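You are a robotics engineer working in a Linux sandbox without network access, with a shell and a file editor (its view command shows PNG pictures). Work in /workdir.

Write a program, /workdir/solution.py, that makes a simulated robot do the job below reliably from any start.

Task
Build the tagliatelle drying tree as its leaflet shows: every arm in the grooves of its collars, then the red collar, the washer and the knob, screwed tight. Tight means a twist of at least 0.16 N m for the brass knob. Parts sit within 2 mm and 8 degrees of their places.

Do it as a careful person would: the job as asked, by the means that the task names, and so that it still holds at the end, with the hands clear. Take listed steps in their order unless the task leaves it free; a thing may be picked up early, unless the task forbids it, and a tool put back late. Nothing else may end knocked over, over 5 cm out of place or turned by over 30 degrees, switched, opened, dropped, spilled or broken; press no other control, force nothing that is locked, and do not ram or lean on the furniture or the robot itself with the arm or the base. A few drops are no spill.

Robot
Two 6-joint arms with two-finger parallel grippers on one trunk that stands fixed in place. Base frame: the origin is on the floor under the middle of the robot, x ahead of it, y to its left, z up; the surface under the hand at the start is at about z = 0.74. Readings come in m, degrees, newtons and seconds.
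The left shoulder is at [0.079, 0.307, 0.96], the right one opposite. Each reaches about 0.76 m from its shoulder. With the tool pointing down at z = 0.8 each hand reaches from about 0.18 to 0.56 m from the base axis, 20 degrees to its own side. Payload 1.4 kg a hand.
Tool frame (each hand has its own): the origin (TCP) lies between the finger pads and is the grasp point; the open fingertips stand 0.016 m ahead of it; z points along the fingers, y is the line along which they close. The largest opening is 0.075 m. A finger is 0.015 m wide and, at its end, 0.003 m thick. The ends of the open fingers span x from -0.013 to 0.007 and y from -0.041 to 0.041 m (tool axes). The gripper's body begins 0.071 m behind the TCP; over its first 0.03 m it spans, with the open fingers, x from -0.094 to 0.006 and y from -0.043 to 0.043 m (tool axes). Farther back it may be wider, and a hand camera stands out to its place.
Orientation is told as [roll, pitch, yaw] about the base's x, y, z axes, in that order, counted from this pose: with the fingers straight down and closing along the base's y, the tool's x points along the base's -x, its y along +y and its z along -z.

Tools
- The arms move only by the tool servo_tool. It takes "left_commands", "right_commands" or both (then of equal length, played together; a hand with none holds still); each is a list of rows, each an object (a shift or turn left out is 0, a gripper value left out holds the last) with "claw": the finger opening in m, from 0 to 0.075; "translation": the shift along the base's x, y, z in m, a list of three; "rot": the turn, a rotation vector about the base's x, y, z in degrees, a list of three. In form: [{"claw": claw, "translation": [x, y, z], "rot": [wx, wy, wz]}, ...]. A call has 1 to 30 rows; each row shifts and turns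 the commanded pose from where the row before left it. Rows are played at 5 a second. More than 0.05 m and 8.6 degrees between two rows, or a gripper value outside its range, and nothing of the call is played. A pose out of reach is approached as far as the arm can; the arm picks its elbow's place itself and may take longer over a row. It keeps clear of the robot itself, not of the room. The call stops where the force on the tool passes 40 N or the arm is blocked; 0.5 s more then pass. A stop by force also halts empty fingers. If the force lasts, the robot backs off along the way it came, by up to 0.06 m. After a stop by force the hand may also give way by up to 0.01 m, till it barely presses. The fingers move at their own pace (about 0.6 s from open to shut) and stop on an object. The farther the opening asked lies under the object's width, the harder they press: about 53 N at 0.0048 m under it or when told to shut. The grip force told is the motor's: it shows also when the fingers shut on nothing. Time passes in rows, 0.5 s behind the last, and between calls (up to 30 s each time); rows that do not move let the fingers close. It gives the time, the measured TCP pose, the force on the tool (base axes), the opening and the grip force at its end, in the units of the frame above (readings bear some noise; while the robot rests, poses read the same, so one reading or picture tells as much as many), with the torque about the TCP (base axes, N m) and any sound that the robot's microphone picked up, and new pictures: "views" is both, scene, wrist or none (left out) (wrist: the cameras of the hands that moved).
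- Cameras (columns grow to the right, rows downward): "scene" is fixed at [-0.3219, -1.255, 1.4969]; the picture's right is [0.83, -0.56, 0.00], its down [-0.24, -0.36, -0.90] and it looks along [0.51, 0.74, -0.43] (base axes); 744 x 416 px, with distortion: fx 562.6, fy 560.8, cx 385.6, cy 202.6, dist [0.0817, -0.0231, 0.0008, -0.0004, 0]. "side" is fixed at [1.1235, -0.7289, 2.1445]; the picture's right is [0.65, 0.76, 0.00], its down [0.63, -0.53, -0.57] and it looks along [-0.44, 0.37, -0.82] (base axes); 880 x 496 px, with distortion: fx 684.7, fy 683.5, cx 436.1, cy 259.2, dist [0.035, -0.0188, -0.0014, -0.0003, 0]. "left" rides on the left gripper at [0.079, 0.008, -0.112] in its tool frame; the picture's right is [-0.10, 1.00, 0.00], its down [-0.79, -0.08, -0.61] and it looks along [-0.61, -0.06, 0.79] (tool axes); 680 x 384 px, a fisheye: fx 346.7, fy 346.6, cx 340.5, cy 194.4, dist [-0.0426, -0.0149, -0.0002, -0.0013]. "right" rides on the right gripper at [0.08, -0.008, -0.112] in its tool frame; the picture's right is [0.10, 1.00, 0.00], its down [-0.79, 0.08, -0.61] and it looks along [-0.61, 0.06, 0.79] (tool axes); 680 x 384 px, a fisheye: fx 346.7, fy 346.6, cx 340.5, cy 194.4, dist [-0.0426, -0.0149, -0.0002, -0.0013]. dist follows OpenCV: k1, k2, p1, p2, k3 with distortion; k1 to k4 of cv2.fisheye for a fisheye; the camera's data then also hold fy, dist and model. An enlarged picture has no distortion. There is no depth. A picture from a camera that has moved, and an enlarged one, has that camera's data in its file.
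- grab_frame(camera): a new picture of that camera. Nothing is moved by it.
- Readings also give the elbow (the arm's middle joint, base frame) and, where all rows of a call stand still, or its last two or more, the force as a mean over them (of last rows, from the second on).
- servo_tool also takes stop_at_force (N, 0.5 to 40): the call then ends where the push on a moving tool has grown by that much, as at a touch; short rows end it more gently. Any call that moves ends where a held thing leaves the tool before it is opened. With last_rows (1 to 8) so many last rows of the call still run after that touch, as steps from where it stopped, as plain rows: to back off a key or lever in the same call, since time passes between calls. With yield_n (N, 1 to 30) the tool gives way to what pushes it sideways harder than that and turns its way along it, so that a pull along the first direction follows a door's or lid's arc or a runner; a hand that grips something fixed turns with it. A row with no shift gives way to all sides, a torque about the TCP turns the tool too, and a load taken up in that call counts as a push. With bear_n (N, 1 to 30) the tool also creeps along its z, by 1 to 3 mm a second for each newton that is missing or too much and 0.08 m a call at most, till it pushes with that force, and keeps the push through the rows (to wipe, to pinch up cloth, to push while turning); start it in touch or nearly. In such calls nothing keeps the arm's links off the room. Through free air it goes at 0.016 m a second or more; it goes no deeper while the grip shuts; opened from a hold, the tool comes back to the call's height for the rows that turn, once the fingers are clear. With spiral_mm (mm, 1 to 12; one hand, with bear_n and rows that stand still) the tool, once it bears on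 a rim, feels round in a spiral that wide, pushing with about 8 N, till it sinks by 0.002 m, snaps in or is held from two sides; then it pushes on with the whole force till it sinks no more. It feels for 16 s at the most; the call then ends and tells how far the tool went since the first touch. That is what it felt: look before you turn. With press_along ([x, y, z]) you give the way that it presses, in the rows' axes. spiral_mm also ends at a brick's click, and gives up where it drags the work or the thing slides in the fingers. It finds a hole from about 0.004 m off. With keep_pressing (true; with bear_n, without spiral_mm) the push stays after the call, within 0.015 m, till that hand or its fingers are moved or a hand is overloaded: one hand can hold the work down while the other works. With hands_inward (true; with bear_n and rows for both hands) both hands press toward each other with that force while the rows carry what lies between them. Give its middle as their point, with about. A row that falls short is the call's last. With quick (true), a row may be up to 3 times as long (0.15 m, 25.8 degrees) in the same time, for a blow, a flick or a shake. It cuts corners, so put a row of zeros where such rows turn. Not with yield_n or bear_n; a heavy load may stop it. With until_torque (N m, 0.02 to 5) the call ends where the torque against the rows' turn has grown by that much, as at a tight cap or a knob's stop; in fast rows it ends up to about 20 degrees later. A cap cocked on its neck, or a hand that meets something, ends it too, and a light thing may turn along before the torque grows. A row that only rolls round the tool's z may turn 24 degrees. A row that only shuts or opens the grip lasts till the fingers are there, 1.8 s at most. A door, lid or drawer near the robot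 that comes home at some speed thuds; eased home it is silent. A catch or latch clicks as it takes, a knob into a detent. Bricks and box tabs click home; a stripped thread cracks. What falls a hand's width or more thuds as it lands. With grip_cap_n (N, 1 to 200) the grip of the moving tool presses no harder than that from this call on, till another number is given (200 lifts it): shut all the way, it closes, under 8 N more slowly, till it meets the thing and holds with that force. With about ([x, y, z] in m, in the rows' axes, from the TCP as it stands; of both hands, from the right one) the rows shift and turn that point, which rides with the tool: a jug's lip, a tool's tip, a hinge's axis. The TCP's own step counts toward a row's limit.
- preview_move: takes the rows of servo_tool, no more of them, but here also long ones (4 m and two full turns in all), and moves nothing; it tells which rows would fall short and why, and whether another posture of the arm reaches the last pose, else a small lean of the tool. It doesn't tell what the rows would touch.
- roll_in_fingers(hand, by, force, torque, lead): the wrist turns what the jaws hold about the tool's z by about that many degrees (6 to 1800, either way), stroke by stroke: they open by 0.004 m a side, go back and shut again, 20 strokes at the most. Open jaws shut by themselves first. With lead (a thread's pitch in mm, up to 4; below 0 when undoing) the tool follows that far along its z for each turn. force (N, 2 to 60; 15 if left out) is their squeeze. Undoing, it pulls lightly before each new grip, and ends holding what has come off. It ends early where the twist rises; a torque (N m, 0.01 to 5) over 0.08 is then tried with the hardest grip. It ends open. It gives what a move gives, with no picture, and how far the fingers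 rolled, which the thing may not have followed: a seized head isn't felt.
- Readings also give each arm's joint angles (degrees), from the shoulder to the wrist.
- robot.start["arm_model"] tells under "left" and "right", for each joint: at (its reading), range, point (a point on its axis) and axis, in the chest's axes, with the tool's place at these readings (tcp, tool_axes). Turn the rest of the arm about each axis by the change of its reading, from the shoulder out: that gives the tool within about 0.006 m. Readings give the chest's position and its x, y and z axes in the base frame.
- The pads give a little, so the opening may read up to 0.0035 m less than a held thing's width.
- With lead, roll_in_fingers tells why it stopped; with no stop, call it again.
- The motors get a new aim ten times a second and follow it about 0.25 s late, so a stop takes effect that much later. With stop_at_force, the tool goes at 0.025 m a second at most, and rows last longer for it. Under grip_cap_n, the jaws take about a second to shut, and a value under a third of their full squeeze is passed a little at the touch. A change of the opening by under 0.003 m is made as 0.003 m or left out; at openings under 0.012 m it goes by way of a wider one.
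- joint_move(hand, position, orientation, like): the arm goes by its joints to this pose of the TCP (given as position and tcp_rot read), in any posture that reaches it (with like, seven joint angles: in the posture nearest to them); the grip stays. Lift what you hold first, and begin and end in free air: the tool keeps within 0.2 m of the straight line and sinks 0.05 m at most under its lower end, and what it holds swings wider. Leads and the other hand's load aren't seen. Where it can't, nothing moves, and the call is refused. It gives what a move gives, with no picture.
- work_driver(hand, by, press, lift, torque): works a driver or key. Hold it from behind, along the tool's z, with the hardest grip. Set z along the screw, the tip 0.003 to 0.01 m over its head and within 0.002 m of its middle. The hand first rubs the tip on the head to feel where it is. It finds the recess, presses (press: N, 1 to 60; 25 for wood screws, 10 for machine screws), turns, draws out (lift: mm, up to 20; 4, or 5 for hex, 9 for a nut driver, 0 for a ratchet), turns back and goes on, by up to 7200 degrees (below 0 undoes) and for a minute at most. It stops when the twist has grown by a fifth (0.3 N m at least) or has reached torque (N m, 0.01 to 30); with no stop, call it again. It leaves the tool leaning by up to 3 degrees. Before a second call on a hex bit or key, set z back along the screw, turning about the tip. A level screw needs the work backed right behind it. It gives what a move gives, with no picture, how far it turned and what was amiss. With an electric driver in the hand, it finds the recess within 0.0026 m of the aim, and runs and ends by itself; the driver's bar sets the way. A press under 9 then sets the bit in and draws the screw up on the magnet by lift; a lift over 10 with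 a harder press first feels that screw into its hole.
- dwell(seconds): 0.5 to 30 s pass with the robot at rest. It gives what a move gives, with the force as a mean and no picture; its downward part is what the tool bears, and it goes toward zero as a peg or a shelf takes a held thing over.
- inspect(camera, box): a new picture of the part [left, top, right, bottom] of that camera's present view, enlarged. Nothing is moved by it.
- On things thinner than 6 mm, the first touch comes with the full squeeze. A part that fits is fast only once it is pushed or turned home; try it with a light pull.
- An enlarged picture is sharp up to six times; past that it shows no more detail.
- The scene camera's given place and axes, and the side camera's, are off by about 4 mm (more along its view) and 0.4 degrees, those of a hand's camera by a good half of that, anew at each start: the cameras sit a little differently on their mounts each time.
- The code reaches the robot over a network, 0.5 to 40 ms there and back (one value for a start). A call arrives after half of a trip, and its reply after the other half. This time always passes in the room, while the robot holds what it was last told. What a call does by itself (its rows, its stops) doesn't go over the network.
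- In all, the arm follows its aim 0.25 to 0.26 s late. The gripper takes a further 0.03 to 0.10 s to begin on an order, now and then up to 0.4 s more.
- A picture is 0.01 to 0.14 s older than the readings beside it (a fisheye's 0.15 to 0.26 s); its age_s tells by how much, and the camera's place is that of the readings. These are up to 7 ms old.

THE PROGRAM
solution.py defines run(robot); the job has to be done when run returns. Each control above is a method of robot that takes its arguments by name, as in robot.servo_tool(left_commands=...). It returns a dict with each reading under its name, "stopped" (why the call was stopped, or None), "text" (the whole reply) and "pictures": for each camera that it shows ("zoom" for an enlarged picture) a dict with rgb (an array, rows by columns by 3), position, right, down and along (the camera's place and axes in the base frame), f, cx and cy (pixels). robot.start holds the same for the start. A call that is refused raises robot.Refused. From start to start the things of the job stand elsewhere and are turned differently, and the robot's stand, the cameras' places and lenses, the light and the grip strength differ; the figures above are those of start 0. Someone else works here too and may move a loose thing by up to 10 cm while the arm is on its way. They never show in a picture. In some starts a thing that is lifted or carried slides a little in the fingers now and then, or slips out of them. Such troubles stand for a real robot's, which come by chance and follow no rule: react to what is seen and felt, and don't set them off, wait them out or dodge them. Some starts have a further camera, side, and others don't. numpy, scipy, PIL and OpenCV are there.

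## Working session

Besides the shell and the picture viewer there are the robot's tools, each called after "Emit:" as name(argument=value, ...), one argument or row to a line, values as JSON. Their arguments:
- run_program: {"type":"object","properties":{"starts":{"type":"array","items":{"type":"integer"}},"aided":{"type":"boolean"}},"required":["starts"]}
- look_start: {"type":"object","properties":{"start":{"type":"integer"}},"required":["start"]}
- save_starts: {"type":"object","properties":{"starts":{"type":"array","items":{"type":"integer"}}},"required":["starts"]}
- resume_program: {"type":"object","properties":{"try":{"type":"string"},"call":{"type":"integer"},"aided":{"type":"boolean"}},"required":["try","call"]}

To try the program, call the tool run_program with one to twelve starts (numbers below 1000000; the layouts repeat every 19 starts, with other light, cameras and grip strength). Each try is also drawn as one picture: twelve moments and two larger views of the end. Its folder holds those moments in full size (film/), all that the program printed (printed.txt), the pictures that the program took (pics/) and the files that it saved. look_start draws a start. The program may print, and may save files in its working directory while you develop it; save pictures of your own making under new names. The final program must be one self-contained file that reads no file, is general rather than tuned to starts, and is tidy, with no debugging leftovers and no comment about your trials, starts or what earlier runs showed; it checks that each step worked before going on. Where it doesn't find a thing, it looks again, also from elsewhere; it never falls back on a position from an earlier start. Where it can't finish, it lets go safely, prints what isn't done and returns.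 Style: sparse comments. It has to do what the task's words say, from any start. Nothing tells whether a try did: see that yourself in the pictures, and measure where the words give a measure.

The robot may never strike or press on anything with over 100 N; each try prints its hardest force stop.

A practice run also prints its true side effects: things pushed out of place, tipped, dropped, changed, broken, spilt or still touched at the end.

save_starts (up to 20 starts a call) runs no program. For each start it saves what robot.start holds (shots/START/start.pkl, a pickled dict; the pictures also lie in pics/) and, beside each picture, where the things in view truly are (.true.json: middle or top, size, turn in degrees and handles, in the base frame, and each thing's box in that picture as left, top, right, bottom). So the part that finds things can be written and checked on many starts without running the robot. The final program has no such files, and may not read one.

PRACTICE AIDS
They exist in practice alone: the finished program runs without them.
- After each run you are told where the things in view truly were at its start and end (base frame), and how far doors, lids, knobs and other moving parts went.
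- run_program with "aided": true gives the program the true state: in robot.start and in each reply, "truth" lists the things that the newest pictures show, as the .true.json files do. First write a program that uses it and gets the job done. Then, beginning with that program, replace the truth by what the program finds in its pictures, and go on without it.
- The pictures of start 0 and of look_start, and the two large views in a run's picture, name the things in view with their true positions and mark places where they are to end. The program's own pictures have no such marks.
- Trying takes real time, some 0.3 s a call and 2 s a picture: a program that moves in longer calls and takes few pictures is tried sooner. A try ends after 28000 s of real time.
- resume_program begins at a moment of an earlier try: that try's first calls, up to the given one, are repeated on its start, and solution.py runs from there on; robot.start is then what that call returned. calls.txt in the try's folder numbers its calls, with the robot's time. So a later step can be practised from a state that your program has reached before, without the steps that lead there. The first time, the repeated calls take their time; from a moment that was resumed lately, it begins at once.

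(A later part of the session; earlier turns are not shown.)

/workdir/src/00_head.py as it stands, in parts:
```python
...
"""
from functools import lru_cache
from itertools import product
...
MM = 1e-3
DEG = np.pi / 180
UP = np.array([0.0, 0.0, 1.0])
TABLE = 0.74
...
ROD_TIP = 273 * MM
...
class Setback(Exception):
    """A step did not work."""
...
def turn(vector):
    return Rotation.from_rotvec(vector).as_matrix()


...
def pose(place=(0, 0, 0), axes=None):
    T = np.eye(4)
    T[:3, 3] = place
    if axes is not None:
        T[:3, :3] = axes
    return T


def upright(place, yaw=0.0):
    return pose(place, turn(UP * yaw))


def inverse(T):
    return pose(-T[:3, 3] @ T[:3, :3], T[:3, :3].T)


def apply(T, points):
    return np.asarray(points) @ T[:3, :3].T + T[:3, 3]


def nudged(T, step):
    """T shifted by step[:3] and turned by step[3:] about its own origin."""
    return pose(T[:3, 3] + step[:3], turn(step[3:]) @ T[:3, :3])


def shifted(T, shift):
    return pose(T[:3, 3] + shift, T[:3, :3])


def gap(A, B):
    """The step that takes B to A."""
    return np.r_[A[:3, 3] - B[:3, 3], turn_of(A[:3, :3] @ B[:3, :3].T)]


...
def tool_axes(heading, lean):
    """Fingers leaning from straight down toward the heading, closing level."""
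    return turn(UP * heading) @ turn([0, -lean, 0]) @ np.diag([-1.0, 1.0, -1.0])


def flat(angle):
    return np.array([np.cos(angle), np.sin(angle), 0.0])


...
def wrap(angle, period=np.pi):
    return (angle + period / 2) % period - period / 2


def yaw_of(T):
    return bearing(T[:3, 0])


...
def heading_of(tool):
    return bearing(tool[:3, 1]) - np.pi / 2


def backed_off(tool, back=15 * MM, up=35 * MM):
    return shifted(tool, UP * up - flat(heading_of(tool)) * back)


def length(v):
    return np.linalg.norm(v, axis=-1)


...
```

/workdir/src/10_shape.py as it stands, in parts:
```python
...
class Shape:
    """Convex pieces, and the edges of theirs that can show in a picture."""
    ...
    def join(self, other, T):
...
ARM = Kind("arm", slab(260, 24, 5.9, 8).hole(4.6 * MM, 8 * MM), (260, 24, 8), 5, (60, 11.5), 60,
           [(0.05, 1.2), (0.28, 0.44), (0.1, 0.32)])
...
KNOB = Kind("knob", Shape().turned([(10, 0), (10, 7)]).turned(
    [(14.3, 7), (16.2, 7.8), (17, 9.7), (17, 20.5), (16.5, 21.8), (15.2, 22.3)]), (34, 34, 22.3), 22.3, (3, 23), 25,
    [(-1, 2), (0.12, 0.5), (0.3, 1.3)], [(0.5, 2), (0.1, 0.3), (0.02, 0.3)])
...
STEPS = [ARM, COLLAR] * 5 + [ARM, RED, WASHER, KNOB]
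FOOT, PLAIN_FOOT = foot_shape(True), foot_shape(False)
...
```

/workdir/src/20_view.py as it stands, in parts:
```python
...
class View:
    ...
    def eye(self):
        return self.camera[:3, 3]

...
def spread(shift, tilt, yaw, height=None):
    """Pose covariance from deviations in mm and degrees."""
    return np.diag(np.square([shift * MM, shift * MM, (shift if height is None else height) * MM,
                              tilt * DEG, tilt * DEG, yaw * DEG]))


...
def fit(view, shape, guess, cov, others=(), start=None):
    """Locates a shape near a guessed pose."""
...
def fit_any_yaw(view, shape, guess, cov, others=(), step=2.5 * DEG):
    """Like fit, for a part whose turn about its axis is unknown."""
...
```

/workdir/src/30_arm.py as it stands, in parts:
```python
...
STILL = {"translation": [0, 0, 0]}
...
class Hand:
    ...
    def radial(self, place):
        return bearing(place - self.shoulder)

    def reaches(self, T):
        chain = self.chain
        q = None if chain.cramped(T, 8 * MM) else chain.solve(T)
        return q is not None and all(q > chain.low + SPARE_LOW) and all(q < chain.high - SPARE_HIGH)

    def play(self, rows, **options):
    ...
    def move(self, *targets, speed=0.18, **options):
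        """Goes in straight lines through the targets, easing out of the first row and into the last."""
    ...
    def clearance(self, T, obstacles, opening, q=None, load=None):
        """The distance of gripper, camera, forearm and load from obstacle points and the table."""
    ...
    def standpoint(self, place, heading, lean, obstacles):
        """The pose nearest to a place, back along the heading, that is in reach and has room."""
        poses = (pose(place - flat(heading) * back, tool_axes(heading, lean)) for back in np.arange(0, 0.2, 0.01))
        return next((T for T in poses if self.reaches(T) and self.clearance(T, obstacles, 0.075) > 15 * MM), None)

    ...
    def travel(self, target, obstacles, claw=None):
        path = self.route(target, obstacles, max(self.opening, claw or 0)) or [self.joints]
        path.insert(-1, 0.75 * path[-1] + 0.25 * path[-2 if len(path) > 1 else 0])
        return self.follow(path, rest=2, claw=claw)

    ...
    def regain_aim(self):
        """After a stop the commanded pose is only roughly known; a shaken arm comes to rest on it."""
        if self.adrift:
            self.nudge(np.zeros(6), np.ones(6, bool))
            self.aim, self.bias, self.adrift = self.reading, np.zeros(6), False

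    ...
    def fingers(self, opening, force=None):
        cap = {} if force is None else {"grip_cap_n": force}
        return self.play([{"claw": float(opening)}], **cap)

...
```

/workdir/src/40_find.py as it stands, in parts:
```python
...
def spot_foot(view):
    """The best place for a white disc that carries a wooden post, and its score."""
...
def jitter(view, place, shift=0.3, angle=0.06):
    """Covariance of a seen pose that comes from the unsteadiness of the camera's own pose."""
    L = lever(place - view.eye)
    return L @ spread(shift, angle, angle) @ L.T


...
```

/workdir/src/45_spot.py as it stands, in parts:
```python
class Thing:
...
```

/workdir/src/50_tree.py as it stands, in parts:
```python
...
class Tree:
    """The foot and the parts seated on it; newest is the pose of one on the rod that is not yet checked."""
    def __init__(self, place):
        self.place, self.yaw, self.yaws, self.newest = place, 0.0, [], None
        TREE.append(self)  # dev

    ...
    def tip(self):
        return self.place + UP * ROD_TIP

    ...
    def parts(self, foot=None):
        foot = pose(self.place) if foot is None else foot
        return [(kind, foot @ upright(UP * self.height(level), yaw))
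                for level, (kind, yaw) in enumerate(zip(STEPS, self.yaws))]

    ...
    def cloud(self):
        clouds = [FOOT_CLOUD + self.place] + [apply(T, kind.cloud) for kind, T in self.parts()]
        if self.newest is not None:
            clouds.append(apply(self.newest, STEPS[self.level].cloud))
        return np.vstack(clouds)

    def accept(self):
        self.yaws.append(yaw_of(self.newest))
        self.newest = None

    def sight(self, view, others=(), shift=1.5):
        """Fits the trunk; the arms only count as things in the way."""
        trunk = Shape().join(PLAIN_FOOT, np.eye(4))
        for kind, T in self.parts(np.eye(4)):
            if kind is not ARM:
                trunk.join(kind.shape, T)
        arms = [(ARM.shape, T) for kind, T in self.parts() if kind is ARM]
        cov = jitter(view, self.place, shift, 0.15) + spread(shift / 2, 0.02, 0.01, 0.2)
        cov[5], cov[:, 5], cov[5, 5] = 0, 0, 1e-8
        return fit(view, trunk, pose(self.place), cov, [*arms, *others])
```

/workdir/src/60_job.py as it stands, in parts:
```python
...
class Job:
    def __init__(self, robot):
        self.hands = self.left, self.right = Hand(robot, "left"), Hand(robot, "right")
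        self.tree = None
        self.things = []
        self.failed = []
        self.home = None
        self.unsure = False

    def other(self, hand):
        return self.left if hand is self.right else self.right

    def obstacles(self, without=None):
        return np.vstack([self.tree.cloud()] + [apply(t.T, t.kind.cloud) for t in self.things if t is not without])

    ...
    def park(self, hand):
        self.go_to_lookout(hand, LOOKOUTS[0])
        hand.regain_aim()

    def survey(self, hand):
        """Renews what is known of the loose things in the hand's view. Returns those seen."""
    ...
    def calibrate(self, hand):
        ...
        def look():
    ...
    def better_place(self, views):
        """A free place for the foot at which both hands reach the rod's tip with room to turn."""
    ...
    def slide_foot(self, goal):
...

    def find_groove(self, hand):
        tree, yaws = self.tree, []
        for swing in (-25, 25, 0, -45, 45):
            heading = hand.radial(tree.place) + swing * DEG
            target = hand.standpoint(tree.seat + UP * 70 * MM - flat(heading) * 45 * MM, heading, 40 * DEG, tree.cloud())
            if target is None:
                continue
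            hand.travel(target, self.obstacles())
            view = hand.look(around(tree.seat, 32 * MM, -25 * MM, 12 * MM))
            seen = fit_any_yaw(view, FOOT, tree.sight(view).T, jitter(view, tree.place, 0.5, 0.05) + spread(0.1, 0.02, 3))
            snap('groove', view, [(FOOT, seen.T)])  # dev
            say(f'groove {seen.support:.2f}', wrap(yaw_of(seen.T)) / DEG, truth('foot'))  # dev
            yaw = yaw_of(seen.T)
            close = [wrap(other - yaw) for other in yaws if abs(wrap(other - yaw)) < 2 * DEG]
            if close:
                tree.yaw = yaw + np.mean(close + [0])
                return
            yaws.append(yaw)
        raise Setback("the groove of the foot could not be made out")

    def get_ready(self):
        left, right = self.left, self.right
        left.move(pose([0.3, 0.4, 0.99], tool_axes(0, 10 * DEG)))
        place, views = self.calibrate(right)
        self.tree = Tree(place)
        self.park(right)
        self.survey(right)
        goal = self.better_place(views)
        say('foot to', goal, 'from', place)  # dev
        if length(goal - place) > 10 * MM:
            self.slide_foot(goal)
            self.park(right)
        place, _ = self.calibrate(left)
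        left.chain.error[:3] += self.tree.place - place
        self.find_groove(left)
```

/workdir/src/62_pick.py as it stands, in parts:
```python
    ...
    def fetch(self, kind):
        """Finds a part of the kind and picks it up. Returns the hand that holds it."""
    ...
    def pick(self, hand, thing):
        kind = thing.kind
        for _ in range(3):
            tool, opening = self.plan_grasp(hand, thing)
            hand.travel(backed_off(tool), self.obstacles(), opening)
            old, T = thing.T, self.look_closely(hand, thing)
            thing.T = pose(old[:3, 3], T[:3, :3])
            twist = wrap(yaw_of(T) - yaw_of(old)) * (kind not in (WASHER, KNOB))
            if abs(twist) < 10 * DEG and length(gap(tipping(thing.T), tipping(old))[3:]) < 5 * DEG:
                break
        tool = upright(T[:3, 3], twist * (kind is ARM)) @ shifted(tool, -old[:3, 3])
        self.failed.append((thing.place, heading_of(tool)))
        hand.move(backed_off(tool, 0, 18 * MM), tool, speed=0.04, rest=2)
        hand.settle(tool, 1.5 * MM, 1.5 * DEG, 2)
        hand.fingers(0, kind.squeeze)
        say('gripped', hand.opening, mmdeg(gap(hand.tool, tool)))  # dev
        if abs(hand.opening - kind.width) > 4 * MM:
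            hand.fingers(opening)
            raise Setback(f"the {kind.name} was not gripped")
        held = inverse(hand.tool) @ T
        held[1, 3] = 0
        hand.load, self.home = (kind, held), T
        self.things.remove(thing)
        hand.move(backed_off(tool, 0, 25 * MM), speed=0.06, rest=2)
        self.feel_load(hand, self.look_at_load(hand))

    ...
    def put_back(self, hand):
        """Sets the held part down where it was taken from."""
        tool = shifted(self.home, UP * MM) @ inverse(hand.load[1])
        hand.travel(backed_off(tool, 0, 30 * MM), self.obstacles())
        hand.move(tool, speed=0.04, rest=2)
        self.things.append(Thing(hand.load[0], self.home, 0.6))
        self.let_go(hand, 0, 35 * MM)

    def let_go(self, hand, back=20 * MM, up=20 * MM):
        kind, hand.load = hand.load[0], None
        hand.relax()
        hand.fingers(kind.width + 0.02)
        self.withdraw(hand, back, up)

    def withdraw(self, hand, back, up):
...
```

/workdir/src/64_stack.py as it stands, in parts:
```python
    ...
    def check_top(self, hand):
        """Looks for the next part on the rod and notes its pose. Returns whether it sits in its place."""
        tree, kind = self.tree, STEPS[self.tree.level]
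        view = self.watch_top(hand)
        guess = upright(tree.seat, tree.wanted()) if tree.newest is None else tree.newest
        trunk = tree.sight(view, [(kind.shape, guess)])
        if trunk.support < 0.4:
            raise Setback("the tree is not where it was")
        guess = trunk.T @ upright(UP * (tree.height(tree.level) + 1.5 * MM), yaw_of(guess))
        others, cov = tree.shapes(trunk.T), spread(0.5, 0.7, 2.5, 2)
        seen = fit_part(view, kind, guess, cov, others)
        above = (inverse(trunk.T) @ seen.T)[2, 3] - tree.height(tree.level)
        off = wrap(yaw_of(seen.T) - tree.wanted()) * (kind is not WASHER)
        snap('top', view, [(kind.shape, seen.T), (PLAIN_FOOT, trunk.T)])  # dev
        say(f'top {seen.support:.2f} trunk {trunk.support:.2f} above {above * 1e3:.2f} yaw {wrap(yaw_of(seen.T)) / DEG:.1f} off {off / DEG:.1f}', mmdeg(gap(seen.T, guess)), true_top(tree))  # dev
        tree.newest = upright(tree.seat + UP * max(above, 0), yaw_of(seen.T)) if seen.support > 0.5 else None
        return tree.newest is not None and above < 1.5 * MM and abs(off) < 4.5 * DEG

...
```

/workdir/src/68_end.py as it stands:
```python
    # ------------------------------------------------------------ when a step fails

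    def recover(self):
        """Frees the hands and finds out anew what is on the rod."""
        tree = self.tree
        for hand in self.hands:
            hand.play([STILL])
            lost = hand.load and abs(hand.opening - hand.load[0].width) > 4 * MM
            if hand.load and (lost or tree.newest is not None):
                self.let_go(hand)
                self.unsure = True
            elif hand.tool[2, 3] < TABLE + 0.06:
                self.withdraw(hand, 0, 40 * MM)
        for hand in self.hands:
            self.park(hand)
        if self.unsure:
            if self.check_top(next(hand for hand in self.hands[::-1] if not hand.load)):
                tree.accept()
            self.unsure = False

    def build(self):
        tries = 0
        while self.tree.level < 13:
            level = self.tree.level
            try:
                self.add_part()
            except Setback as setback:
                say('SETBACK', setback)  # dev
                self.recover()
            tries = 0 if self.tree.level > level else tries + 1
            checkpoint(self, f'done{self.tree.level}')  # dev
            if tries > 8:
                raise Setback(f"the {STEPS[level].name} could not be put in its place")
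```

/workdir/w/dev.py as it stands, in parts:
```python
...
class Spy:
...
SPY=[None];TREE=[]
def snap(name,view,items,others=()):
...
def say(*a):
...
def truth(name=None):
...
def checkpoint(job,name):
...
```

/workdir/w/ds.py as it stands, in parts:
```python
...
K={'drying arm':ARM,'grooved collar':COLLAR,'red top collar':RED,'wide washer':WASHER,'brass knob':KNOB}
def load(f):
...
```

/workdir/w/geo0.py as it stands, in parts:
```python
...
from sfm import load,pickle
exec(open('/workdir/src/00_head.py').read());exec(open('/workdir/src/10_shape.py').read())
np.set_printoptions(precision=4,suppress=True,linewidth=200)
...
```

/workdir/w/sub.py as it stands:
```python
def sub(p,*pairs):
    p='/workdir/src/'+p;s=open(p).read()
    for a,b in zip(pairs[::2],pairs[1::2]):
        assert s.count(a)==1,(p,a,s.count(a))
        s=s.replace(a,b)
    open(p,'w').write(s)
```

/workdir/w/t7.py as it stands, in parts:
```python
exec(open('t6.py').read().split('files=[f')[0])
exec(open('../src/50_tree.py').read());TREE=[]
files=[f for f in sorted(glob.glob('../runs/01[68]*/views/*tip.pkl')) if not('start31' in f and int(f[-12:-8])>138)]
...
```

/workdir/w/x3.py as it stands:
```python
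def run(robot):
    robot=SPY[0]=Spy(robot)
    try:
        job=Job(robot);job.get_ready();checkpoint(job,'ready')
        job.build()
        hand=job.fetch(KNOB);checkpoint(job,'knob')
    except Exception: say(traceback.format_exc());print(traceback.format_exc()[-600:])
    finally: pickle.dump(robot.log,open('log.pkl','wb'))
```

```bash
cd /workdir/w && python3 - <<'E'
from sub import sub
sub('00_head.py','from functools import lru_cache','from contextlib import suppress\nfrom functools import lru_cache')
sub('50_tree.py',
'''    def sight(self, view, others=(), shift=1.5):
        """Fits the trunk; the arms only count as things in the way."""
''','''    def sight(self, view, others=(), shift=1.5, place=None):
        """Fits the trunk; the arms only count as things in the way."""
        foot = pose(self.place if place is None else place)
''',
'''        arms = [(ARM.shape, T) for kind, T in self.parts() if kind is ARM]
        cov = jitter(view, self.place, shift, 0.15)''','''        arms = [(ARM.shape, T) for kind, T in self.parts(foot) if kind is ARM]
        cov = jitter(view, foot[:3, 3], shift, 0.15)''',
'''        return fit(view, trunk, pose(self.place), cov, [*arms, *others])
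''','''        return fit(view, trunk, foot, cov, [*arms, *others])

    def follow_turn(self, view, foot):
        """Takes up a turn of the whole tree, told by its arms."""
        crown = Shape()
        for kind, T in self.parts(np.eye(4)):
            crown.join(kind.shape, T)
        cov = spread(1, 0.2, 1.5)
        still = fit(view, crown, foot, cov)
        seen = fit_any_yaw(view, crown, foot, cov, step=1.5 * DEG)
        angle = wrap(yaw_of((seen if seen.support > still.support + 0.05 else still).T))
        say(f'turn {still.support:.2f} {seen.support:.2f} {angle / DEG:.1f}')  # dev
        if abs(angle) > 1.5 * DEG:
            self.yaw, self.yaws = self.yaw + angle, [yaw + angle for yaw in self.yaws]
''')
sub('60_job.py',
'''        self.home = None
''','''        self.taken = None
''',
'''    def find_groove(self, hand):''','''    def check_tree(self, hand):
        """Makes sure of the tree's place and turn, from afar; it may have been moved."""
        tree = self.tree
        for swing in (0, -25, 25):
            heading = hand.radial(tree.place) + swing * DEG
            target = hand.standpoint(tree.place + UP * 0.27 - flat(heading) * 0.22, heading, 25 * DEG, tree.cloud())
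            if target is None:
                continue
            hand.travel(target, self.obstacles())
            view = hand.look()
            seen = max((tree.sight(view, shift=3), tree.sight(view, shift=6, place=spot_foot(view)[0])), key=lambda f: f.support)
            snap('checktree', view, [(PLAIN_FOOT, seen.T)])  # dev
            say(f'check tree {seen.support:.2f}', (seen.T[:3, 3] - tree.place) * 1e3, truth('foot'))  # dev
            if seen.support > 0.55:
                break
        else:
            raise Setback("the tree was not found again")
        moved = length((seen.T[:3, 3] - tree.place)[:2]) > 5 * MM
        if moved:
            tree.place = np.r_[seen.T[:2, 3], TABLE]
        if tree.level:
            tree.follow_turn(view, seen.T)
        elif moved:
            tree.yaw = None
        return moved

    def find_groove(self, hand):''',
'''    def get_ready(self):
        left, right = self.left, self.right
        left.move(pose([0.3, 0.4, 0.99], tool_axes(0, 10 * DEG)))
        place, views = self.calibrate(right)
        self.tree = Tree(place)
        self.park(right)
        self.survey(right)
        goal = self.better_place(views)
        say('foot to', goal, 'from', place)  # dev
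        if length(goal - place) > 10 * MM:
            self.slide_foot(goal)
            self.park(right)
        place, _ = self.calibrate(left)
        left.chain.error[:3] += self.tree.place - place
        self.find_groove(left)
''','''    def ready_right_hand(self):
        self.tree = None
        self.left.move(pose([0.3, 0.4, 0.99], tool_axes(0, 10 * DEG)))
        place, views = self.calibrate(self.right)
        self.tree = Tree(place)
        self.park(self.right)
        self.survey(self.right)
        goal = self.better_place(views)
        say('foot to', goal, 'from', place)  # dev
        if length(goal - place) > 10 * MM:
            self.slide_foot(goal)

    def ready_left_hand(self):
        self.park(self.right)
        place, _ = self.calibrate(self.left)
        say('left sees', (place - self.tree.place) * 1e3)  # dev
        if length(self.tree.place - place) > 40 * MM:
            raise Setback("the hands disagree on the tree's place")
        self.left.chain.error[:3] += self.tree.place - place
        self.park(self.left)
        if self.check_tree(self.right):
            raise Setback("the tree has been moved")
''',
'''        tree, yaws = self.tree, []
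        for swing in (-25, 25, 0, -45, 45):''','''        tree, yaws = self.tree, []
        self.park(self.other(hand))
        for swing in (-25, 25, 0, -45, 45):''')
sub('50_tree.py','place, 0.0, [], None','place, None, [], None')
sub('62_pick.py',
'hand.load, self.home = (kind, held), T','hand.load, self.taken = (kind, held), (hand.tool, T)',
'''        tool = shifted(self.home, UP * MM) @ inverse(hand.load[1])
        hand.travel(backed_off(tool, 0, 30 * MM), self.obstacles())
        hand.move(tool, speed=0.04, rest=2)
        self.things.append(Thing(hand.load[0], self.home, 0.6))
''','''        (kind, held), (first, home) = hand.load, self.taken
        for share in (1, 0.7, 0.4, 0):
            tool = nudged(first, gap(home @ inverse(held), first) * share)
            tool = shifted(tool, UP * (MM + apply(home, kind.cloud)[:, 2].min() - apply(tool @ held, kind.cloud)[:, 2].min()))
            if hand.reaches(tool) and hand.clearance(tool, self.obstacles(), kind.width) > 0:
                break
        hand.travel(backed_off(tool, 10 * MM, 30 * MM), self.obstacles())
        hand.move(backed_off(tool, 0, 12 * MM), tool, speed=0.04, rest=2)
        self.things.append(Thing(kind, home, 0.6))
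''')
sub('64_stack.py',
'''        tree, kind = self.tree, STEPS[self.tree.level]
        if tree.newest is None:
            hand = next((hand for hand in self.hands if hand.load), None) or self.fetch(kind)
''','''        tree, kind = self.tree, STEPS[self.tree.level]
        if tree.yaw is None:
            self.find_groove(self.left)
        if tree.newest is None:
            hand = self.fetch(kind)
''',
'''        tree.newest = upright(tree.seat + UP * max(above, 0), yaw_of(seen.T)) if seen.support > 0.5 else None
''','''        crept = (apply(trunk.T, tree.seat - tree.place) - tree.seat) * [1, 1, 0]
        if length(crept) > 2.5 * MM:
            tree.place = tree.place + 0.7 * crept
        tree.newest = upright(tree.seat + UP * max(above, 0), yaw_of(seen.T)) if seen.support > 0.55 else None
''')
open('../src/68_end.py','w').write('''
    # ------------------------------------------------------------ when a step fails

    def free(self, hand):
        """Takes a hand out of whatever it was doing, and empties it."""
        hand.play([STILL])
        if hand.load and (self.tree.newest is not None or abs(hand.opening - hand.load[0].width) > 4 * MM):
            self.unsure = True
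            self.let_go(hand)
        elif hand.load:
            self.withdraw(hand, 0, 40 * MM)
            hand.regain_aim()
            self.put_back(hand)
        elif hand.opening < 0.07 or hand.adrift:
            hand.fingers(min(max(hand.opening, 0.03) + 0.015, 0.075))
            self.withdraw(hand, 25 * MM, 40 * MM)
        hand.regain_aim()

    def recover(self):
        """Frees the hands and finds out anew where the tree is and what is on the rod."""
        for hand in self.hands:
            self.free(hand)
        if self.tree is not None:
            self.park(self.left)
            self.check_tree(self.right)
            if self.unsure and self.check_top(self.right):
                self.tree.accept()
            self.unsure = False

    def persist(self, step, done=lambda: True, tries=4):
        trouble = None
        for _ in range(tries):
            try:
                if trouble:
                    self.recover()
                    if done is not None and done():
                        return
                trouble = None
                step()
                checkpoint(self, step.__name__ + str(self.tree.level))  # dev
                if done is None or done():
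                    return
            except Setback as setback:
                say('SETBACK', setback)  # dev
                trouble = setback
        raise trouble or Setback("it would not go into its place")

    def build(self):
        self.persist(self.ready_right_hand, None)
        self.persist(self.ready_left_hand, None)
        self.stack()

    def stack(self):
        while STEPS[self.tree.level] is not KNOB:
            level = self.tree.level
            self.persist(self.add_part, lambda: self.tree.level > level, 14)
'''.replace('done=lambda: True','done=None').replace(', None)\n',')\n'))
open('x3.py','w').write('''def run(robot):
    robot=SPY[0]=Spy(robot)
    try:
        job=Job(robot);job.build()
        hand=job.fetch(KNOB);checkpoint(job,'knob')
    except Exception: say(traceback.format_exc());print(traceback.format_exc()[-600:])
    finally: pickle.dump(robot.log,open('log.pkl','wb'))
''')
E
./mk.sh w/x3.py; grep -n "suppress\|self.home\|get_ready" ../src/*.py
```

```text
../src/00_head.py:7:from contextlib import suppress
../src/30_arm.py:20:        self.home = np.radians(model["at"])[JOINTS]
../src/30_arm.py:30:        for axis, point, step in zip(self.axes, self.points, turn(self.axes * (q - self.home)[:, None])):
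```

Emit:
run_program(
  starts=[38,21,31,51],
  aided=true,
)

```text
start 38: the program ran to its end; ended at 1093 s after 512 calls; force stops 0; side effects: none; picture: runs/020_start38/film.png
truly, at the start (base frame, m): marble tree foot middle [0.503, -0.122, 0.876], turned 166.0 degrees; drying arm middle [0.433, 0.272, 0.761], turned 1.0 degrees; drying arm middle [0.434, 0.224, 0.761], turned 1.0 degrees; drying arm middle [0.436, 0.176, 0.761], turned 1.0 degrees; drying arm middle [0.437, 0.128, 0.761], turned 1.0 degrees; drying arm middle [0.438, 0.08, 0.761], turned 1.0 degrees; drying arm middle [0.439, 0.032, 0.761], turned 1.0 degrees; grooved collar middle [0.436, -0.557, 0.751], turned 37.0 degrees; grooved collar middle [0.613, -0.492, 0.751], turned -81.0 degrees; grooved collar middle [0.394, -0.301, 0.756], turned -133.0 degrees; grooved collar middle [0.414, -0.429, 0.756], turned -145.0 degrees; grooved collar middle [0.323, -0.329, 0.756], turned -106.0 degrees; red top collar middle [0.487, -0.317, 0.752], turned -70.0 degrees; wide washer middle [0.343, -0.385, 0.755], turned -90.0 degrees; brass knob middle [0.351, -0.465, 0.756], turned 100.0 degrees; drying arm tray middle [0.436, 0.152, 0.748], turned -89.0 degrees
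truly, at the end (base frame, m): marble tree foot middle [0.452, -0.12, 0.876], turned 162.0 degrees; drying arm middle [0.453, -0.12, 0.981], turned -49.0 degrees; drying arm middle [0.452, -0.12, 0.957], turned -79.0 degrees; drying arm middle [0.452, -0.12, 0.933], turned -108.0 degrees; drying arm middle [0.453, -0.12, 0.862], turned -19.0 degrees; drying arm middle [0.452, -0.119, 0.909], turned 41.0 degrees; drying arm middle [0.453, -0.12, 0.886], turned 12.0 degrees; grooved collar middle [0.452, -0.12, 0.945], turned 86.0 degrees; grooved collar middle [0.452, -0.119, 0.969], turned -64.0 degrees; grooved collar middle [0.453, -0.12, 0.874], turned -3.0 degrees; grooved collar middle [0.452, -0.12, 0.921], turned -123.0 degrees; grooved collar middle [0.452, -0.119, 0.898], turned -153.0 degrees; red top collar middle [0.453, -0.12, 0.99], turned -49.0 degrees; wide washer middle [0.328, -0.374, 0.746], turned -135.0 degrees; brass knob middle [0.353, -0.465, 0.756], turned 100.0 degrees; collar tray middle [0.417, -0.385, 0.748], turned -90.0 degrees
 25 * MM, 40 * MM)
    ~~~~~~~~~~~~~^^^^^^^^^^^^^^^^^^^^^^^^
  File "solution.py", line 1466, in withdraw
    hand.move(target, speed=0.08, rest=2)
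    ~~~~~~~~~^^^^^^^^^^^^^^^^^^^^^^^^^^^^
  File "solution.py", line 655, in move
    return self.follow(path, **options)
           ~~~~~~~~~~~^^^^^^^^^^^^^^^^^
  File "solution.py", line 628, in follow
    reply = self.play(rows + [STILL] * rest, **options)
  File "solution.py", line 607, in play
    raise Setback(f"the {self.side} hand fell short: {reply['stopped'] or 'out of reach'}")
<run_path>.Setback: the right hand fell short: out of reach

start 21: the program ran to its end; ended at 3729 s after 1631 calls; force stops 0; side effects: none; picture: runs/020_start21/film.png
truly, at the start (base frame, m): marble tree foot middle [0.596, -0.029, 0.876], turned -75.0 degrees; drying arm middle [0.579, 0.362, 0.761], turned -1.0 degrees; drying arm middle [0.579, 0.314, 0.761], turned -1.0 degrees; drying arm middle [0.578, 0.266, 0.761], turned -1.0 degrees; drying arm middle [0.577, 0.218, 0.761], turned -1.0 degrees; drying arm middle [0.576, 0.17, 0.761], turned -1.0 degrees; drying arm middle [0.575, 0.122, 0.761], turned -1.0 degrees; grooved collar middle [0.746, -0.387, 0.751], turned -8.0 degrees; grooved collar middle [0.54, -0.477, 0.751], turned 14.0 degrees; grooved collar middle [0.511, -0.202, 0.756], turned 70.0 degrees; grooved collar middle [0.565, -0.285, 0.756], turned -15.0 degrees; grooved collar middle [0.565, -0.353, 0.756], turned -60.0 degrees; red top collar middle [0.637, -0.217, 0.752], turned -70.0 degrees; wide washer middle [0.493, -0.285, 0.755], turned -90.0 degrees; brass knob middle [0.433, -0.362, 0.754], turned 173.0 degrees; collar tray middle [0.565, -0.285, 0.748], turned -90.0 degrees
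truly, at the end (base frame, m): marble tree foot middle [0.511, -0.042, 0.876], turned -76.0 degrees; drying arm middle [0.512, -0.042, 0.981], turned -105.0 degrees; drying arm middle [0.512, -0.042, 0.957], turned 44.0 degrees; drying arm middle [0.512, -0.043, 0.933], turned 16.0 degrees; drying arm middle [0.512, -0.043, 0.909], turned -17.0 degrees; drying arm middle [0.512, -0.043, 0.886], turned -46.0 degrees; drying arm middle [0.511, -0.043, 0.862], turned -75.0 degrees; grooved collar middle [0.512, -0.042, 0.945], turned 30.0 degrees; grooved collar middle [0.512, -0.042, 0.969], turned 59.0 degrees; grooved collar middle [0.512, -0.042, 0.874], turned 119.0 degrees; grooved collar middle [0.512, -0.043, 0.898], turned -32.0 degrees; grooved collar middle [0.512, -0.043, 0.921], turned -1.0 degrees; red top collar middle [0.512, -0.042, 0.99], turned -104.0 degrees; wide washer middle [0.517, -0.045, 1.008], turned -150.0 degrees; brass knob middle [0.433, -0.363, 0.753], turned 171.0 degrees; drying arm tray middle [0.577, 0.242, 0.748], turned -91.0 degrees
, in build
    self.stack()
    ~~~~~~~~~~^^
  File "solution.py", line 1728, in stack
    self.persist(self.add_part, lambda: self.tree.level > level, 14)
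    ~~~~~~~~~~~~^^^^^^^^^^^^^^^^^^^^^^^^^^^^^^^^^^^^^^^^^^^^^^^^^^^^
  File "solution.py", line 1718, in persist
    raise trouble or Setback("it would not go into its place")
  File "solution.py", line 1711, in persist
    step()
    ~~~~^^
  File "solution.py", line 1661, in add_part
    hand = self.fetch(kind)
  File "solution.py", line 1338, in fetch
    raise Setback(f"no {kind.name} was found")
<run_path>.Setback: no washer was found

start 31: the program ran to its end; ended at 5420 s after 2445 calls; force stops 0; side effects: none; picture: runs/020_start31/film.png
truly, at the start (base frame, m): marble tree foot middle [0.489, -0.09, 0.876], turned -152.0 degrees; drying arm middle [0.54, 0.32, 0.761], turned 0.0 degrees; drying arm middle [0.54, 0.272, 0.761], turned 0.0 degrees; drying arm middle [0.54, 0.224, 0.761], turned 0.0 degrees; drying arm middle [0.54, 0.176, 0.761], turned 0.0 degrees; drying arm middle [0.54, 0.128, 0.761], turned 0.0 degrees; drying arm middle [0.54, 0.08, 0.761], turned 0.0 degrees; grooved collar middle [0.631, -0.471, 0.751], turned 55.0 degrees; grooved collar middle [0.699, -0.413, 0.751], turned -98.0 degrees; grooved collar middle [0.515, -0.267, 0.756], turned -110.0 degrees; grooved collar middle [0.51, -0.415, 0.756], turned 138.0 degrees; grooved collar middle [0.429, -0.276, 0.756], turned -8.0 degrees; red top collar middle [0.587, -0.267, 0.752], turned -70.0 degrees; wide washer middle [0.443, -0.335, 0.755], turned -90.0 degrees; brass knob middle [0.413, -0.4, 0.756], turned -90.0 degrees; collar tray middle [0.515, -0.335, 0.748], turned -90.0 degrees
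truly, at the end (base frame, m): marble tree foot middle [0.489, -0.09, 0.876], turned -151.0 degrees; drying arm middle [0.49, -0.09, 0.981], turned -1.0 degrees; drying arm middle [0.49, -0.091, 0.957], turned -32.0 degrees; drying arm middle [0.49, -0.09, 0.886], turned -122.0 degrees; drying arm middle [0.49, -0.09, 0.909], turned -92.0 degrees; drying arm middle [0.49, -0.091, 0.933], turned -61.0 degrees; drying arm middle [0.49, -0.09, 0.862], turned 29.0 degrees; grooved collar middle [0.489, -0.09, 0.945], turned 134.0 degrees; grooved collar middle [0.49, -0.09, 0.969], turned -16.0 degrees; grooved collar middle [0.49, -0.09, 0.874], turned -136.0 degrees; grooved collar middle [0.49, -0.09, 0.921], turned -77.0 degrees; grooved collar middle [0.49, -0.09, 0.898], turned 73.0 degrees; red top collar middle [0.49, -0.09, 0.99], turned 180.0 degrees; wide washer middle [0.457, -0.094, 0.986], turned -76.0 degrees; brass knob middle [0.417, -0.4, 0.756], turned -90.0 degrees; collar tray middle [0.519, -0.335, 0.748], turned -90.0 degrees
, in build
    self.stack()
    ~~~~~~~~~~^^
  File "solution.py", line 1728, in stack
    self.persist(self.add_part, lambda: self.tree.level > level, 14)
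    ~~~~~~~~~~~~^^^^^^^^^^^^^^^^^^^^^^^^^^^^^^^^^^^^^^^^^^^^^^^^^^^^
  File "solution.py", line 1718, in persist
    raise trouble or Setback("it would not go into its place")
  File "solution.py", line 1711, in persist
    step()
    ~~~~^^
  File "solution.py", line 1661, in add_part
    hand = self.fetch(kind)
  File "solution.py", line 1338, in fetch
    raise Setback(f"no {kind.name} was found")
<run_path>.Setback: no washer was found

start 51: the program ran to its end; ended at 2192 s after 920 calls; force stops 0; side effects: none; picture: runs/020_start51/film.png
truly, at the start (base frame, m): marble tree foot middle [0.55, -0.03, 0.876], turned -87.0 degrees; drying arm middle [0.537, 0.369, 0.761], turned 2.0 degrees; drying arm middle [0.538, 0.321, 0.761], turned 2.0 degrees; drying arm middle [0.539, 0.273, 0.761], turned 2.0 degrees; drying arm middle [0.541, 0.225, 0.761], turned 2.0 degrees; drying arm middle [0.542, 0.177, 0.761], turned 2.0 degrees; drying arm middle [0.544, 0.129, 0.761], turned 2.0 degrees; grooved collar middle [0.692, -0.384, 0.751], turned 103.0 degrees; grooved collar middle [0.704, -0.286, 0.751], turned -16.0 degrees; grooved collar middle [0.423, -0.202, 0.756], turned -35.0 degrees; grooved collar middle [0.5, -0.223, 0.756], turned -58.0 degrees; grooved collar middle [0.504, -0.327, 0.756], turned -113.0 degrees; red top collar middle [0.609, -0.205, 0.752], turned 40.0 degrees; wide washer middle [0.443, -0.285, 0.755], turned -90.0 degrees; brass knob middle [0.383, -0.272, 0.753], turned -23.0 degrees; collar tray middle [0.515, -0.285, 0.748], turned -90.0 degrees
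truly, at the end (base frame, m): marble tree foot middle [0.516, -0.048, 0.876], turned -88.0 degrees; drying arm middle [0.515, -0.048, 0.981], turned -116.0 degrees; drying arm middle [0.516, -0.048, 0.957], turned 33.0 degrees; drying arm middle [0.516, -0.048, 0.909], turned -28.0 degrees; drying arm middle [0.516, -0.048, 0.933], turned 3.0 degrees; drying arm middle [0.516, -0.048, 0.886], turned -59.0 degrees; drying arm middle [0.516, -0.048, 0.862], turned -88.0 degrees; grooved collar middle [0.515, -0.048, 0.969], turned -131.0 degrees; grooved collar middle [0.515, -0.048, 0.945], turned 17.0 degrees; grooved collar middle [0.516, -0.048, 0.898], turned -44.0 degrees; grooved collar middle [0.515, -0.048, 0.874], turned -73.0 degrees; grooved collar middle [0.516, -0.049, 0.921], turned -13.0 degrees; red top collar middle [0.612, -0.204, 0.766], turned -11.0 degrees; wide washer middle [0.44, -0.258, 0.746], turned 79.0 degrees; brass knob middle [0.373, -0.271, 0.755], turned -19.0 degrees; collar tray middle [0.514, -0.285, 0.748], turned -90.0 degrees
 build
    self.stack()
    ~~~~~~~~~~^^
  File "solution.py", line 1728, in stack
    self.persist(self.add_part, lambda: self.tree.level > level, 14)
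    ~~~~~~~~~~~~^^^^^^^^^^^^^^^^^^^^^^^^^^^^^^^^^^^^^^^^^^^^^^^^^^^^
  File "solution.py", line 1718, in persist
    raise trouble or Setback("it would not go into its place")
  File "solution.py", line 1711, in persist
    step()
    ~~~~^^
  File "solution.py", line 1661, in add_part
    hand = self.fetch(kind)
  File "solution.py", line 1338, in fetch
    raise Setback(f"no {kind.name} was found")
<run_path>.Setback: no red collar was found
```

```bash
cd /workdir; cat > w/lg.sh <<'E'
#!/bin/bash
# lg.sh RUN from to [grep -v pattern]
awk -v a=$2 -v b=$3 '$1+0>=a && $1+0<=b' /workdir/runs/$1/log.txt | grep -Ev "${4:-^zzz}" | sed -E 's/  +/ /g; s/\[ /[/g; s/ \]/]/g; s/([0-9]\.[0-9]{2})[0-9]{3,}/\1/g' | cut -c1-${5:-170}
E
chmod +x w/lg.sh; for s in 38 21 31 51; do echo "== $s"; grep -E "SETBACK|checkpoint add" runs/020_start$s/log.txt | sed -E 's/checkpoint add_part/L/; s/ [0-9]+s / /; s/SETBACK//' | cut -c1-60 | head -34 | tr '\n' ';'; echo; done
```

```text
== 38
88 L1;127 L2;153 L3;182 L4;212 L4;225 L5;248 L6;278 L7;305 L8;330 L9;359 L10;392 L11;419 L12;446  the right hand cannot reach [ 0.45 -0.13  1.02];451  the right hand fell short: stopped in row 7 (right hand;468  the right hand fell short: out of reach;472  the right hand fell short: out of reach;476  the right hand fell short: out of reach;480  the right hand fell short: out of reach;484  the right hand fell short: out of reach;488  the right hand fell short: out of reach;492  the right hand fell short: out of reach;496  the right hand fell short: out of reach;500  the right hand fell short: out of reach;504  the right hand fell short: out of reach;508  the right hand fell short: out of reach;512  the right hand fell short: out of reach;
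== 21
86 L1;119 L2;164 L3;202 L4;239 L5;266 L6;308 L7;338 L8;368 L8;381 L9;406 L10;461 L10;473 L10;487 L11;511 L12;528  the right hand fell short: stopped in row 4 (right hand;694  no washer was found;721  no washer was found;775  no washer was found;829  no washer was found;909  no washer was found;1067  no washer was found;1147  no washer was found;1308  no washer was found;1335  no washer was found;1363  no washer was found;1524  no washer was found;1577  no washer was found;1631  no washer was found;
== 31
76 L0;89 L1;124 L2;222  the arm did not go onto the rod;245  the left hand fell short: stopped in row 4 (left hand):;363 L2;376 L3;411 L4;517  the arm did not go onto the rod;635  the arm did not go onto the rod;754  the arm did not go onto the rod;873  the arm did not go onto the rod;961  the left hand fell short: out of reach;1015 L5;1042 L6;1071 L7;1099 L8;1195 L9;1222 L10;1304 L11;1332 L12;1378 L12;1453  no washer was found;1481  no washer was found;1642  no washer was found;1695  no washer was found;1749  no washer was found;1777  no washer was found;1938  no washer was found;2098  no washer was found;2151  no washer was found;2179  no washer was found;2337  no washer was found;2391  no washer was found;
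== 51
83 L1;113 L2;145 L3;178 L4;207 L5;231 L6;257 L7;283 L8;311 L8;324 L9;349 L10;359  the left hand fell short: stopped in row 6 (left hand):;398 L10;411 L11;489  no red collar was found;518  no red collar was found;547  no red collar was found;576  no red collar was found;605  no red collar was found;661  no red collar was found;717  no red collar was found;746  no red collar was found;775  no red collar was found;804  no red collar was found;833  no red collar was found;862  no red collar was found;891  no red collar was found;920  no red collar was found;
```

```bash
cd /workdir && w/lg.sh 020_start31 125 200 '^zzz' 130 | awk '/ load /{l=$4" "$12; next} {print $0, "| load",l}' | head -40; python3 w/calls.py 020_start31 238 246
```

```text
127 272s survey a0.75 a0.69 a0.75 a0.65 | load 
127 272s grasp [0.17 19.02 42. 0. 0. 42. 8.22] | load 
129 280s close 0.89 [-7.14 0.74 0.28 1.81 -1.28 0.19] | load 
133 285s gripped 0.0231 [1.22 0.46 0.32 -0.03 -0.1 0.08] | load 
135 287s checkpoint picked2 | load 0.85 0.3
138 296s rod 0.71 [0.17 -2.03 -0.78] hole [-1.56 3.77 13.73] | load 0.82 1.5
140 300s rod 0.75 [0.12 -1.86 -1.14] hole [-1.35 0.57 16.36] | load 0.83 2.1
142 302s rod 0.70 [0.26 -0.79 -0.55] hole [-0.04 -1.07 -0.38] | load 0.82 0.3
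144 304s rod 0.70 [-0.15 -1.1 -0.62] hole [-0.14 -1.18 -0.44] | load 0.82 0.3
147 309s rod 0.73 [0.4 -1.48 -1.58] hole [-2.38 2.73 18.77] | load 0.82 1.9
149 313s rod 0.73 [0.54 -1.76 -0.54] hole [-2.37 2.83 19.9] | load 0.82 2.1
151 318s rod 0.80 [0.27 -1.04 0.17] hole [-1.62 -0.14 23.94] | load 0.83 2.7
153 322s rod 0.82 [0.08 -1.04 0.15] hole [-2.2 0.59 27.4] | load 0.83 2.6
155 326s rod 0.84 [0.72 -0.39 0.23] hole [-0.48 1.26 31.58] | load 0.82 3.0
158 333s rod 0.68 [0.71 -0.42 -0.3] hole [0.88 -0.98 -0.36] | load 0.83 0.6
160 335s rod 0.68 [0.49 -1. -0.34] hole [1.01 -0.95 -0.43] | load 0.84 0.7
163 340s rod 0.72 [-0.54 -2.31 -0.75] hole [0.37 0.2 15.43] | load 0.83 1.8
165 344s rod 0.77 [-0.22 -1.26 -0.69] hole [1.25 -2.32 19.59] | load 0.83 2.4
167 348s rod 0.79 [-0.47 -1.23 -0.37] hole [0.78 -1.88 22.19] | load 0.83 2.3
169 352s rod 0.77 [0.06 -1.34 -0.87] hole [-1.2 -0.11 21.24] | load 0.83 1.8
171 354s rod 0.68 [0.53 -0.72 -0.75] hole [1.78 -3.06 0.83] | load 0.84 0.1
173 357s rod 0.70 [0.53 -1.06 -0.74] hole [2.53 -3.81 0.81] | load 0.84 0.2
176 361s rod 0.72 [0.36 -1.54 -0.6] hole [-3.75 1.43 19.25] | load 0.85 2.1
178 366s rod 0.74 [0.03 -1.14 -0.56] hole [-2.31 1.04 19.96] | load 0.84 2.2
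180 370s rod 0.77 [-0.92 -1.81 -0.69] hole [-1.69 1.71 22.51] | load 0.83 2.3
182 374s rod 0.79 [-0.73 -1.2 -0.27] hole [-2.1 1.48 27.96] | load 0.82 2.5
184 378s rod 0.79 [-1.22 -1.93 -0.07] hole [-2.46 2.38 28.05] | load 0.82 2.3
187 384s rod 0.69 [-0.16 -1.8 -0.14] hole [3.5 -2.26 0.44] | load 0.82 0.5
189 387s rod 0.71 [-0.57 -2.44 -0.35] hole [6.77 -4.42 0.77] | load 0.82 0.3
192 391s rod 0.79 [0.56 -0.95 -0.45] hole [2.27 -2.13 20.3] | load 0.83 2.5
194 396s rod 0.81 [-0.47 -1.13 -0.29] hole [2.79 -3.42 23.43] | load 0.82 2.6
196 400s rod 0.84 [-1.72 -1.42 -0.29] hole [1.16 -2.66 29.75] | load 0.83 2.6
198 404s rod 0.85 [-1.04 -1.32 -0.03] hole [-0.04 -1.98 32.36] | load 0.83 2.5
200 408s rod 0.88 [-1.4 -2. 0.06] hole [-0.34 -1.66 41.21] | load 0.82 3.0
238 look left
239 l 8 [0.484 0.177 0.762] [ -2. -39.   3.] [ 1. -1.  4.] 0.0419 [ 19  35 121 -14 102  17] 
240 l 3 [0.484 0.178 0.762] [ -2. -39.   3.] [-4.  1.  3.] 0.0419 [ 19  35 120 -14 102  17] 
241 l 3 [0.485 0.179 0.762] [ -1. -39.   3.] [ 1. -1.  0.] 0.0419 [ 19  35 121 -14 102  17] 
242 l 1 [0.484 0.179 0.762] [ -1. -39.   3.] [ 2. -1.  0.] 0.0231 [ 19  35 121 -14 102  17] 
243 l 5 [0.487 0.177 0.79 ] [ -2. -40.   3.] [-0.  0. -5.] 0.0231 [ 19  31 120  -9 102  17] 
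244 look left
245 l 26 [0.495 0.175 0.869] [ -3. -41.   4.] [-0.  0. -0.] 0.0 [ 19  21 113   7 102  17] stopped in row 4 (left hand): the held thing left the tool; 
246 l 1 [0.495 0.175 0.869] [ -3. -41.   4.] [-0. -0. -0.] 0.0 [ 19  21 113   7 102  17] 
```

```bash
cd /workdir/w && cat > t9.py <<'E'
from ds import *
for run in sys.argv[1:]:
  R={}
  for f in sorted(glob.glob(f'../runs/{run}/views/*tip.pkl')):
    d=pickle.load(open(f,'rb'));k=STEPS[len(d['tree']['yaws'])];T,F=d['poses'];tip=apply(F,UP*ROD_TIP)
    foot=[t for t in d['truth'] if 'marble' in t['name']];p=[t for t in d['truth'] if K.get(t['name']) is k and t['centre'][2]>.99]
    if not foot or not p: continue
    p=max(p,key=lambda t:t['centre'][2]);fr=turn(UP*heading_of(d['tool']))
    true=fr.T@(np.array(p['centre'])-foot[0]['centre']);est=fr.T@(apply(T,UP*k.height/2)-tip);dz=(T[2,3]-tip[2])*1e3
    st='above' if dz>3 else 'touch' if dz>-3 else 'in'
    R.setdefault((len(d['tree']['yaws']),k.name,st),[]).append(np.r_[est[:2],true[:2],(fr.T@(tip-d['tree']['place']))[:2]]*1e3)
  for key,v in sorted(R.items()):
    v=np.array(v)
    if len(v)>=3 or key[2]=='touch': print(run,key,len(v),'est-true',(v[:,:2]-v[:,2:4]).mean(0).round(1),(v[:,:2]-v[:,2:4]).std(0).round(1),'true',v[:,2:4].mean(0).round(1),v[:,2:4].std(0).round(1),'rod-place',v[:,4:].mean(0).round(1))
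E
python3 t9.py 020_start31 020_start21 | grep -v "'in'"
```

```text
020_start31 (0, 'arm', 'above') 3 est-true [-1.5  0.4] [0.2 0.1] true [-1.2  0.2] [0.9 0.2] rod-place [1.4 0.7]
020_start31 (1, 'collar', 'above') 3 est-true [-1.  -0.1] [0.3 0.4] true [-1.   0.1] [0.1 0.8] rod-place [ 1.1 -0.5]
020_start31 (2, 'arm', 'above') 54 est-true [-1.   0.2] [0.6 0.3] true [-0.1 -0.7] [2.3 1.1] rod-place [ 1.  -0.2]
020_start31 (2, 'arm', 'touch') 22 est-true [-1.   0.2] [0.2 0.3] true [4.1 0.9] [3.2 1.4] rod-place [1.1 0.1]
020_start31 (3, 'collar', 'above') 3 est-true [0.5 0.2] [0.3 0.3] true [-1.4  0.5] [1.1 0.7] rod-place [-0.7  0.9]
020_start31 (4, 'arm', 'above') 148 est-true [-1.1  0.1] [0.5 0.4] true [1.7 0.8] [3.2 1.8] rod-place [0.8 0.9]
020_start31 (4, 'arm', 'touch') 57 est-true [-0.6 -0.4] [0.4 0.3] true [11.7  5.3] [6.  2.9] rod-place [0.2 2.3]
020_start31 (5, 'collar', 'above') 3 est-true [0.6 0.3] [0.4 0.3] true [-1.9  0. ] [0.3 1. ] rod-place [-0.2  1.6]
020_start31 (6, 'arm', 'above') 3 est-true [-0.4 -0.7] [0.2 0.3] true [-0.6  0.3] [0.6 0.7] rod-place [0.1 1.3]
020_start31 (7, 'collar', 'above') 3 est-true [0.4 0.2] [0.5 0.1] true [-1.4  1. ] [0.6 1.9] rod-place [-0.1  0.7]
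020_start31 (8, 'arm', 'above') 23 est-true [-0.7 -0.8] [0.4 0.3] true [0.4 0.7] [2.  1.1] rod-place [0.8 1.5]
020_start31 (8, 'arm', 'touch') 10 est-true [-0.3 -0.8] [0.5 0.2] true [4.8 0.1] [3.5 0.9] rod-place [0.7 2.2]
020_start31 (10, 'arm', 'above') 20 est-true [-0.1 -0.2] [0.8 0.3] true [ 0.5 -0.3] [1.7 1. ] rod-place [0.7 2.1]
020_start31 (10, 'arm', 'touch') 7 est-true [-0.5 -0.3] [0.9 0.4] true [ 9.1 -3.9] [4.7 1.8] rod-place [1.4 3.3]
020_start31 (12, 'washer', 'above') 9 est-true [ 4.3 -0.1] [14.5  0.5] true [-4.2 -0.3] [11.   1.6] rod-place [ 0.5 -0.7]
020_start31 (12, 'washer', 'touch') 3 est-true [12.5 -0.5] [15.2  0.4] true [-6.4  0.2] [19.2  0.9] rod-place [ 0.7 -0.5]
020_start21 (1, 'collar', 'above') 3 est-true [0.6 0.3] [0.3 0.1] true [-1.6  0.8] [0.3 0.6] rod-place [-1.7 -1.2]
020_start21 (2, 'arm', 'above') 8 est-true [-0.5  0.5] [0.2 0.3] true [-1.2 -0.7] [1.  0.5] rod-place [-0.3  0.1]
020_start21 (2, 'arm', 'touch') 2 est-true [-1.   0.3] [0.2 0. ] true [ 2.1 -0.7] [0. 0.] rod-place [-0.   0.5]
020_start21 (3, 'collar', 'above') 4 est-true [-0.6  0.2] [0.3 0.4] true [-0.5 -0.2] [0.5 0.8] rod-place [ 0.3 -3. ]
020_start21 (4, 'arm', 'above') 6 est-true [-1.  -0.1] [0.1 0.5] true [-1.1 -0.3] [0.6 1.8] rod-place [0.6 1. ]
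020_start21 (4, 'arm', 'touch') 2 est-true [-0.8 -0.1] [0.1 0. ] true [ 1.3 -0.7] [0. 0.] rod-place [0.2 0.9]
020_start21 (5, 'collar', 'above') 3 est-true [0.3 0.5] [0.3 0.2] true [-0.5  0. ] [1.2 0.7] rod-place [-1.4 -0.5]
020_start21 (6, 'arm', 'above') 8 est-true [-1. -0.] [0.2 0.2] true [-0.7 -0.1] [0.8 1.3] rod-place [1.1 1.6]
020_start21 (6, 'arm', 'touch') 2 est-true [-0.4  0.2] [0.1 0. ] true [ 1.2 -0.7] [0. 0.] rod-place [1.2 2.6]
020_start21 (7, 'collar', 'above') 4 est-true [-1.   0.3] [0.2 0.2] true [-1.1 -0.1] [1.3 0.3] rod-place [ 0.8 -3.2]
020_start21 (8, 'arm', 'above') 5 est-true [-1.3  0.3] [0.3 0.3] true [-0.2 -0.1] [0.5 0.5] rod-place [1.4 1.8]
020_start21 (10, 'arm', 'above') 9 est-true [-2.5 -0.4] [0.5 0.3] true [ 0.6 -0.3] [1.8 0.9] rod-place [-0.  -0.2]
020_start21 (10, 'arm', 'touch') 6 est-true [-2.2 -0.1] [0.2 0.1] true [2.9 0.1] [0.6 0.3] rod-place [-0.6  0.5]
020_start21 (12, 'washer', 'touch') 1 est-true [16.4  1.7] [0. 0.] true [ 4.1 -3.1] [0. 0.] rod-place [-0.1  0.3]
```

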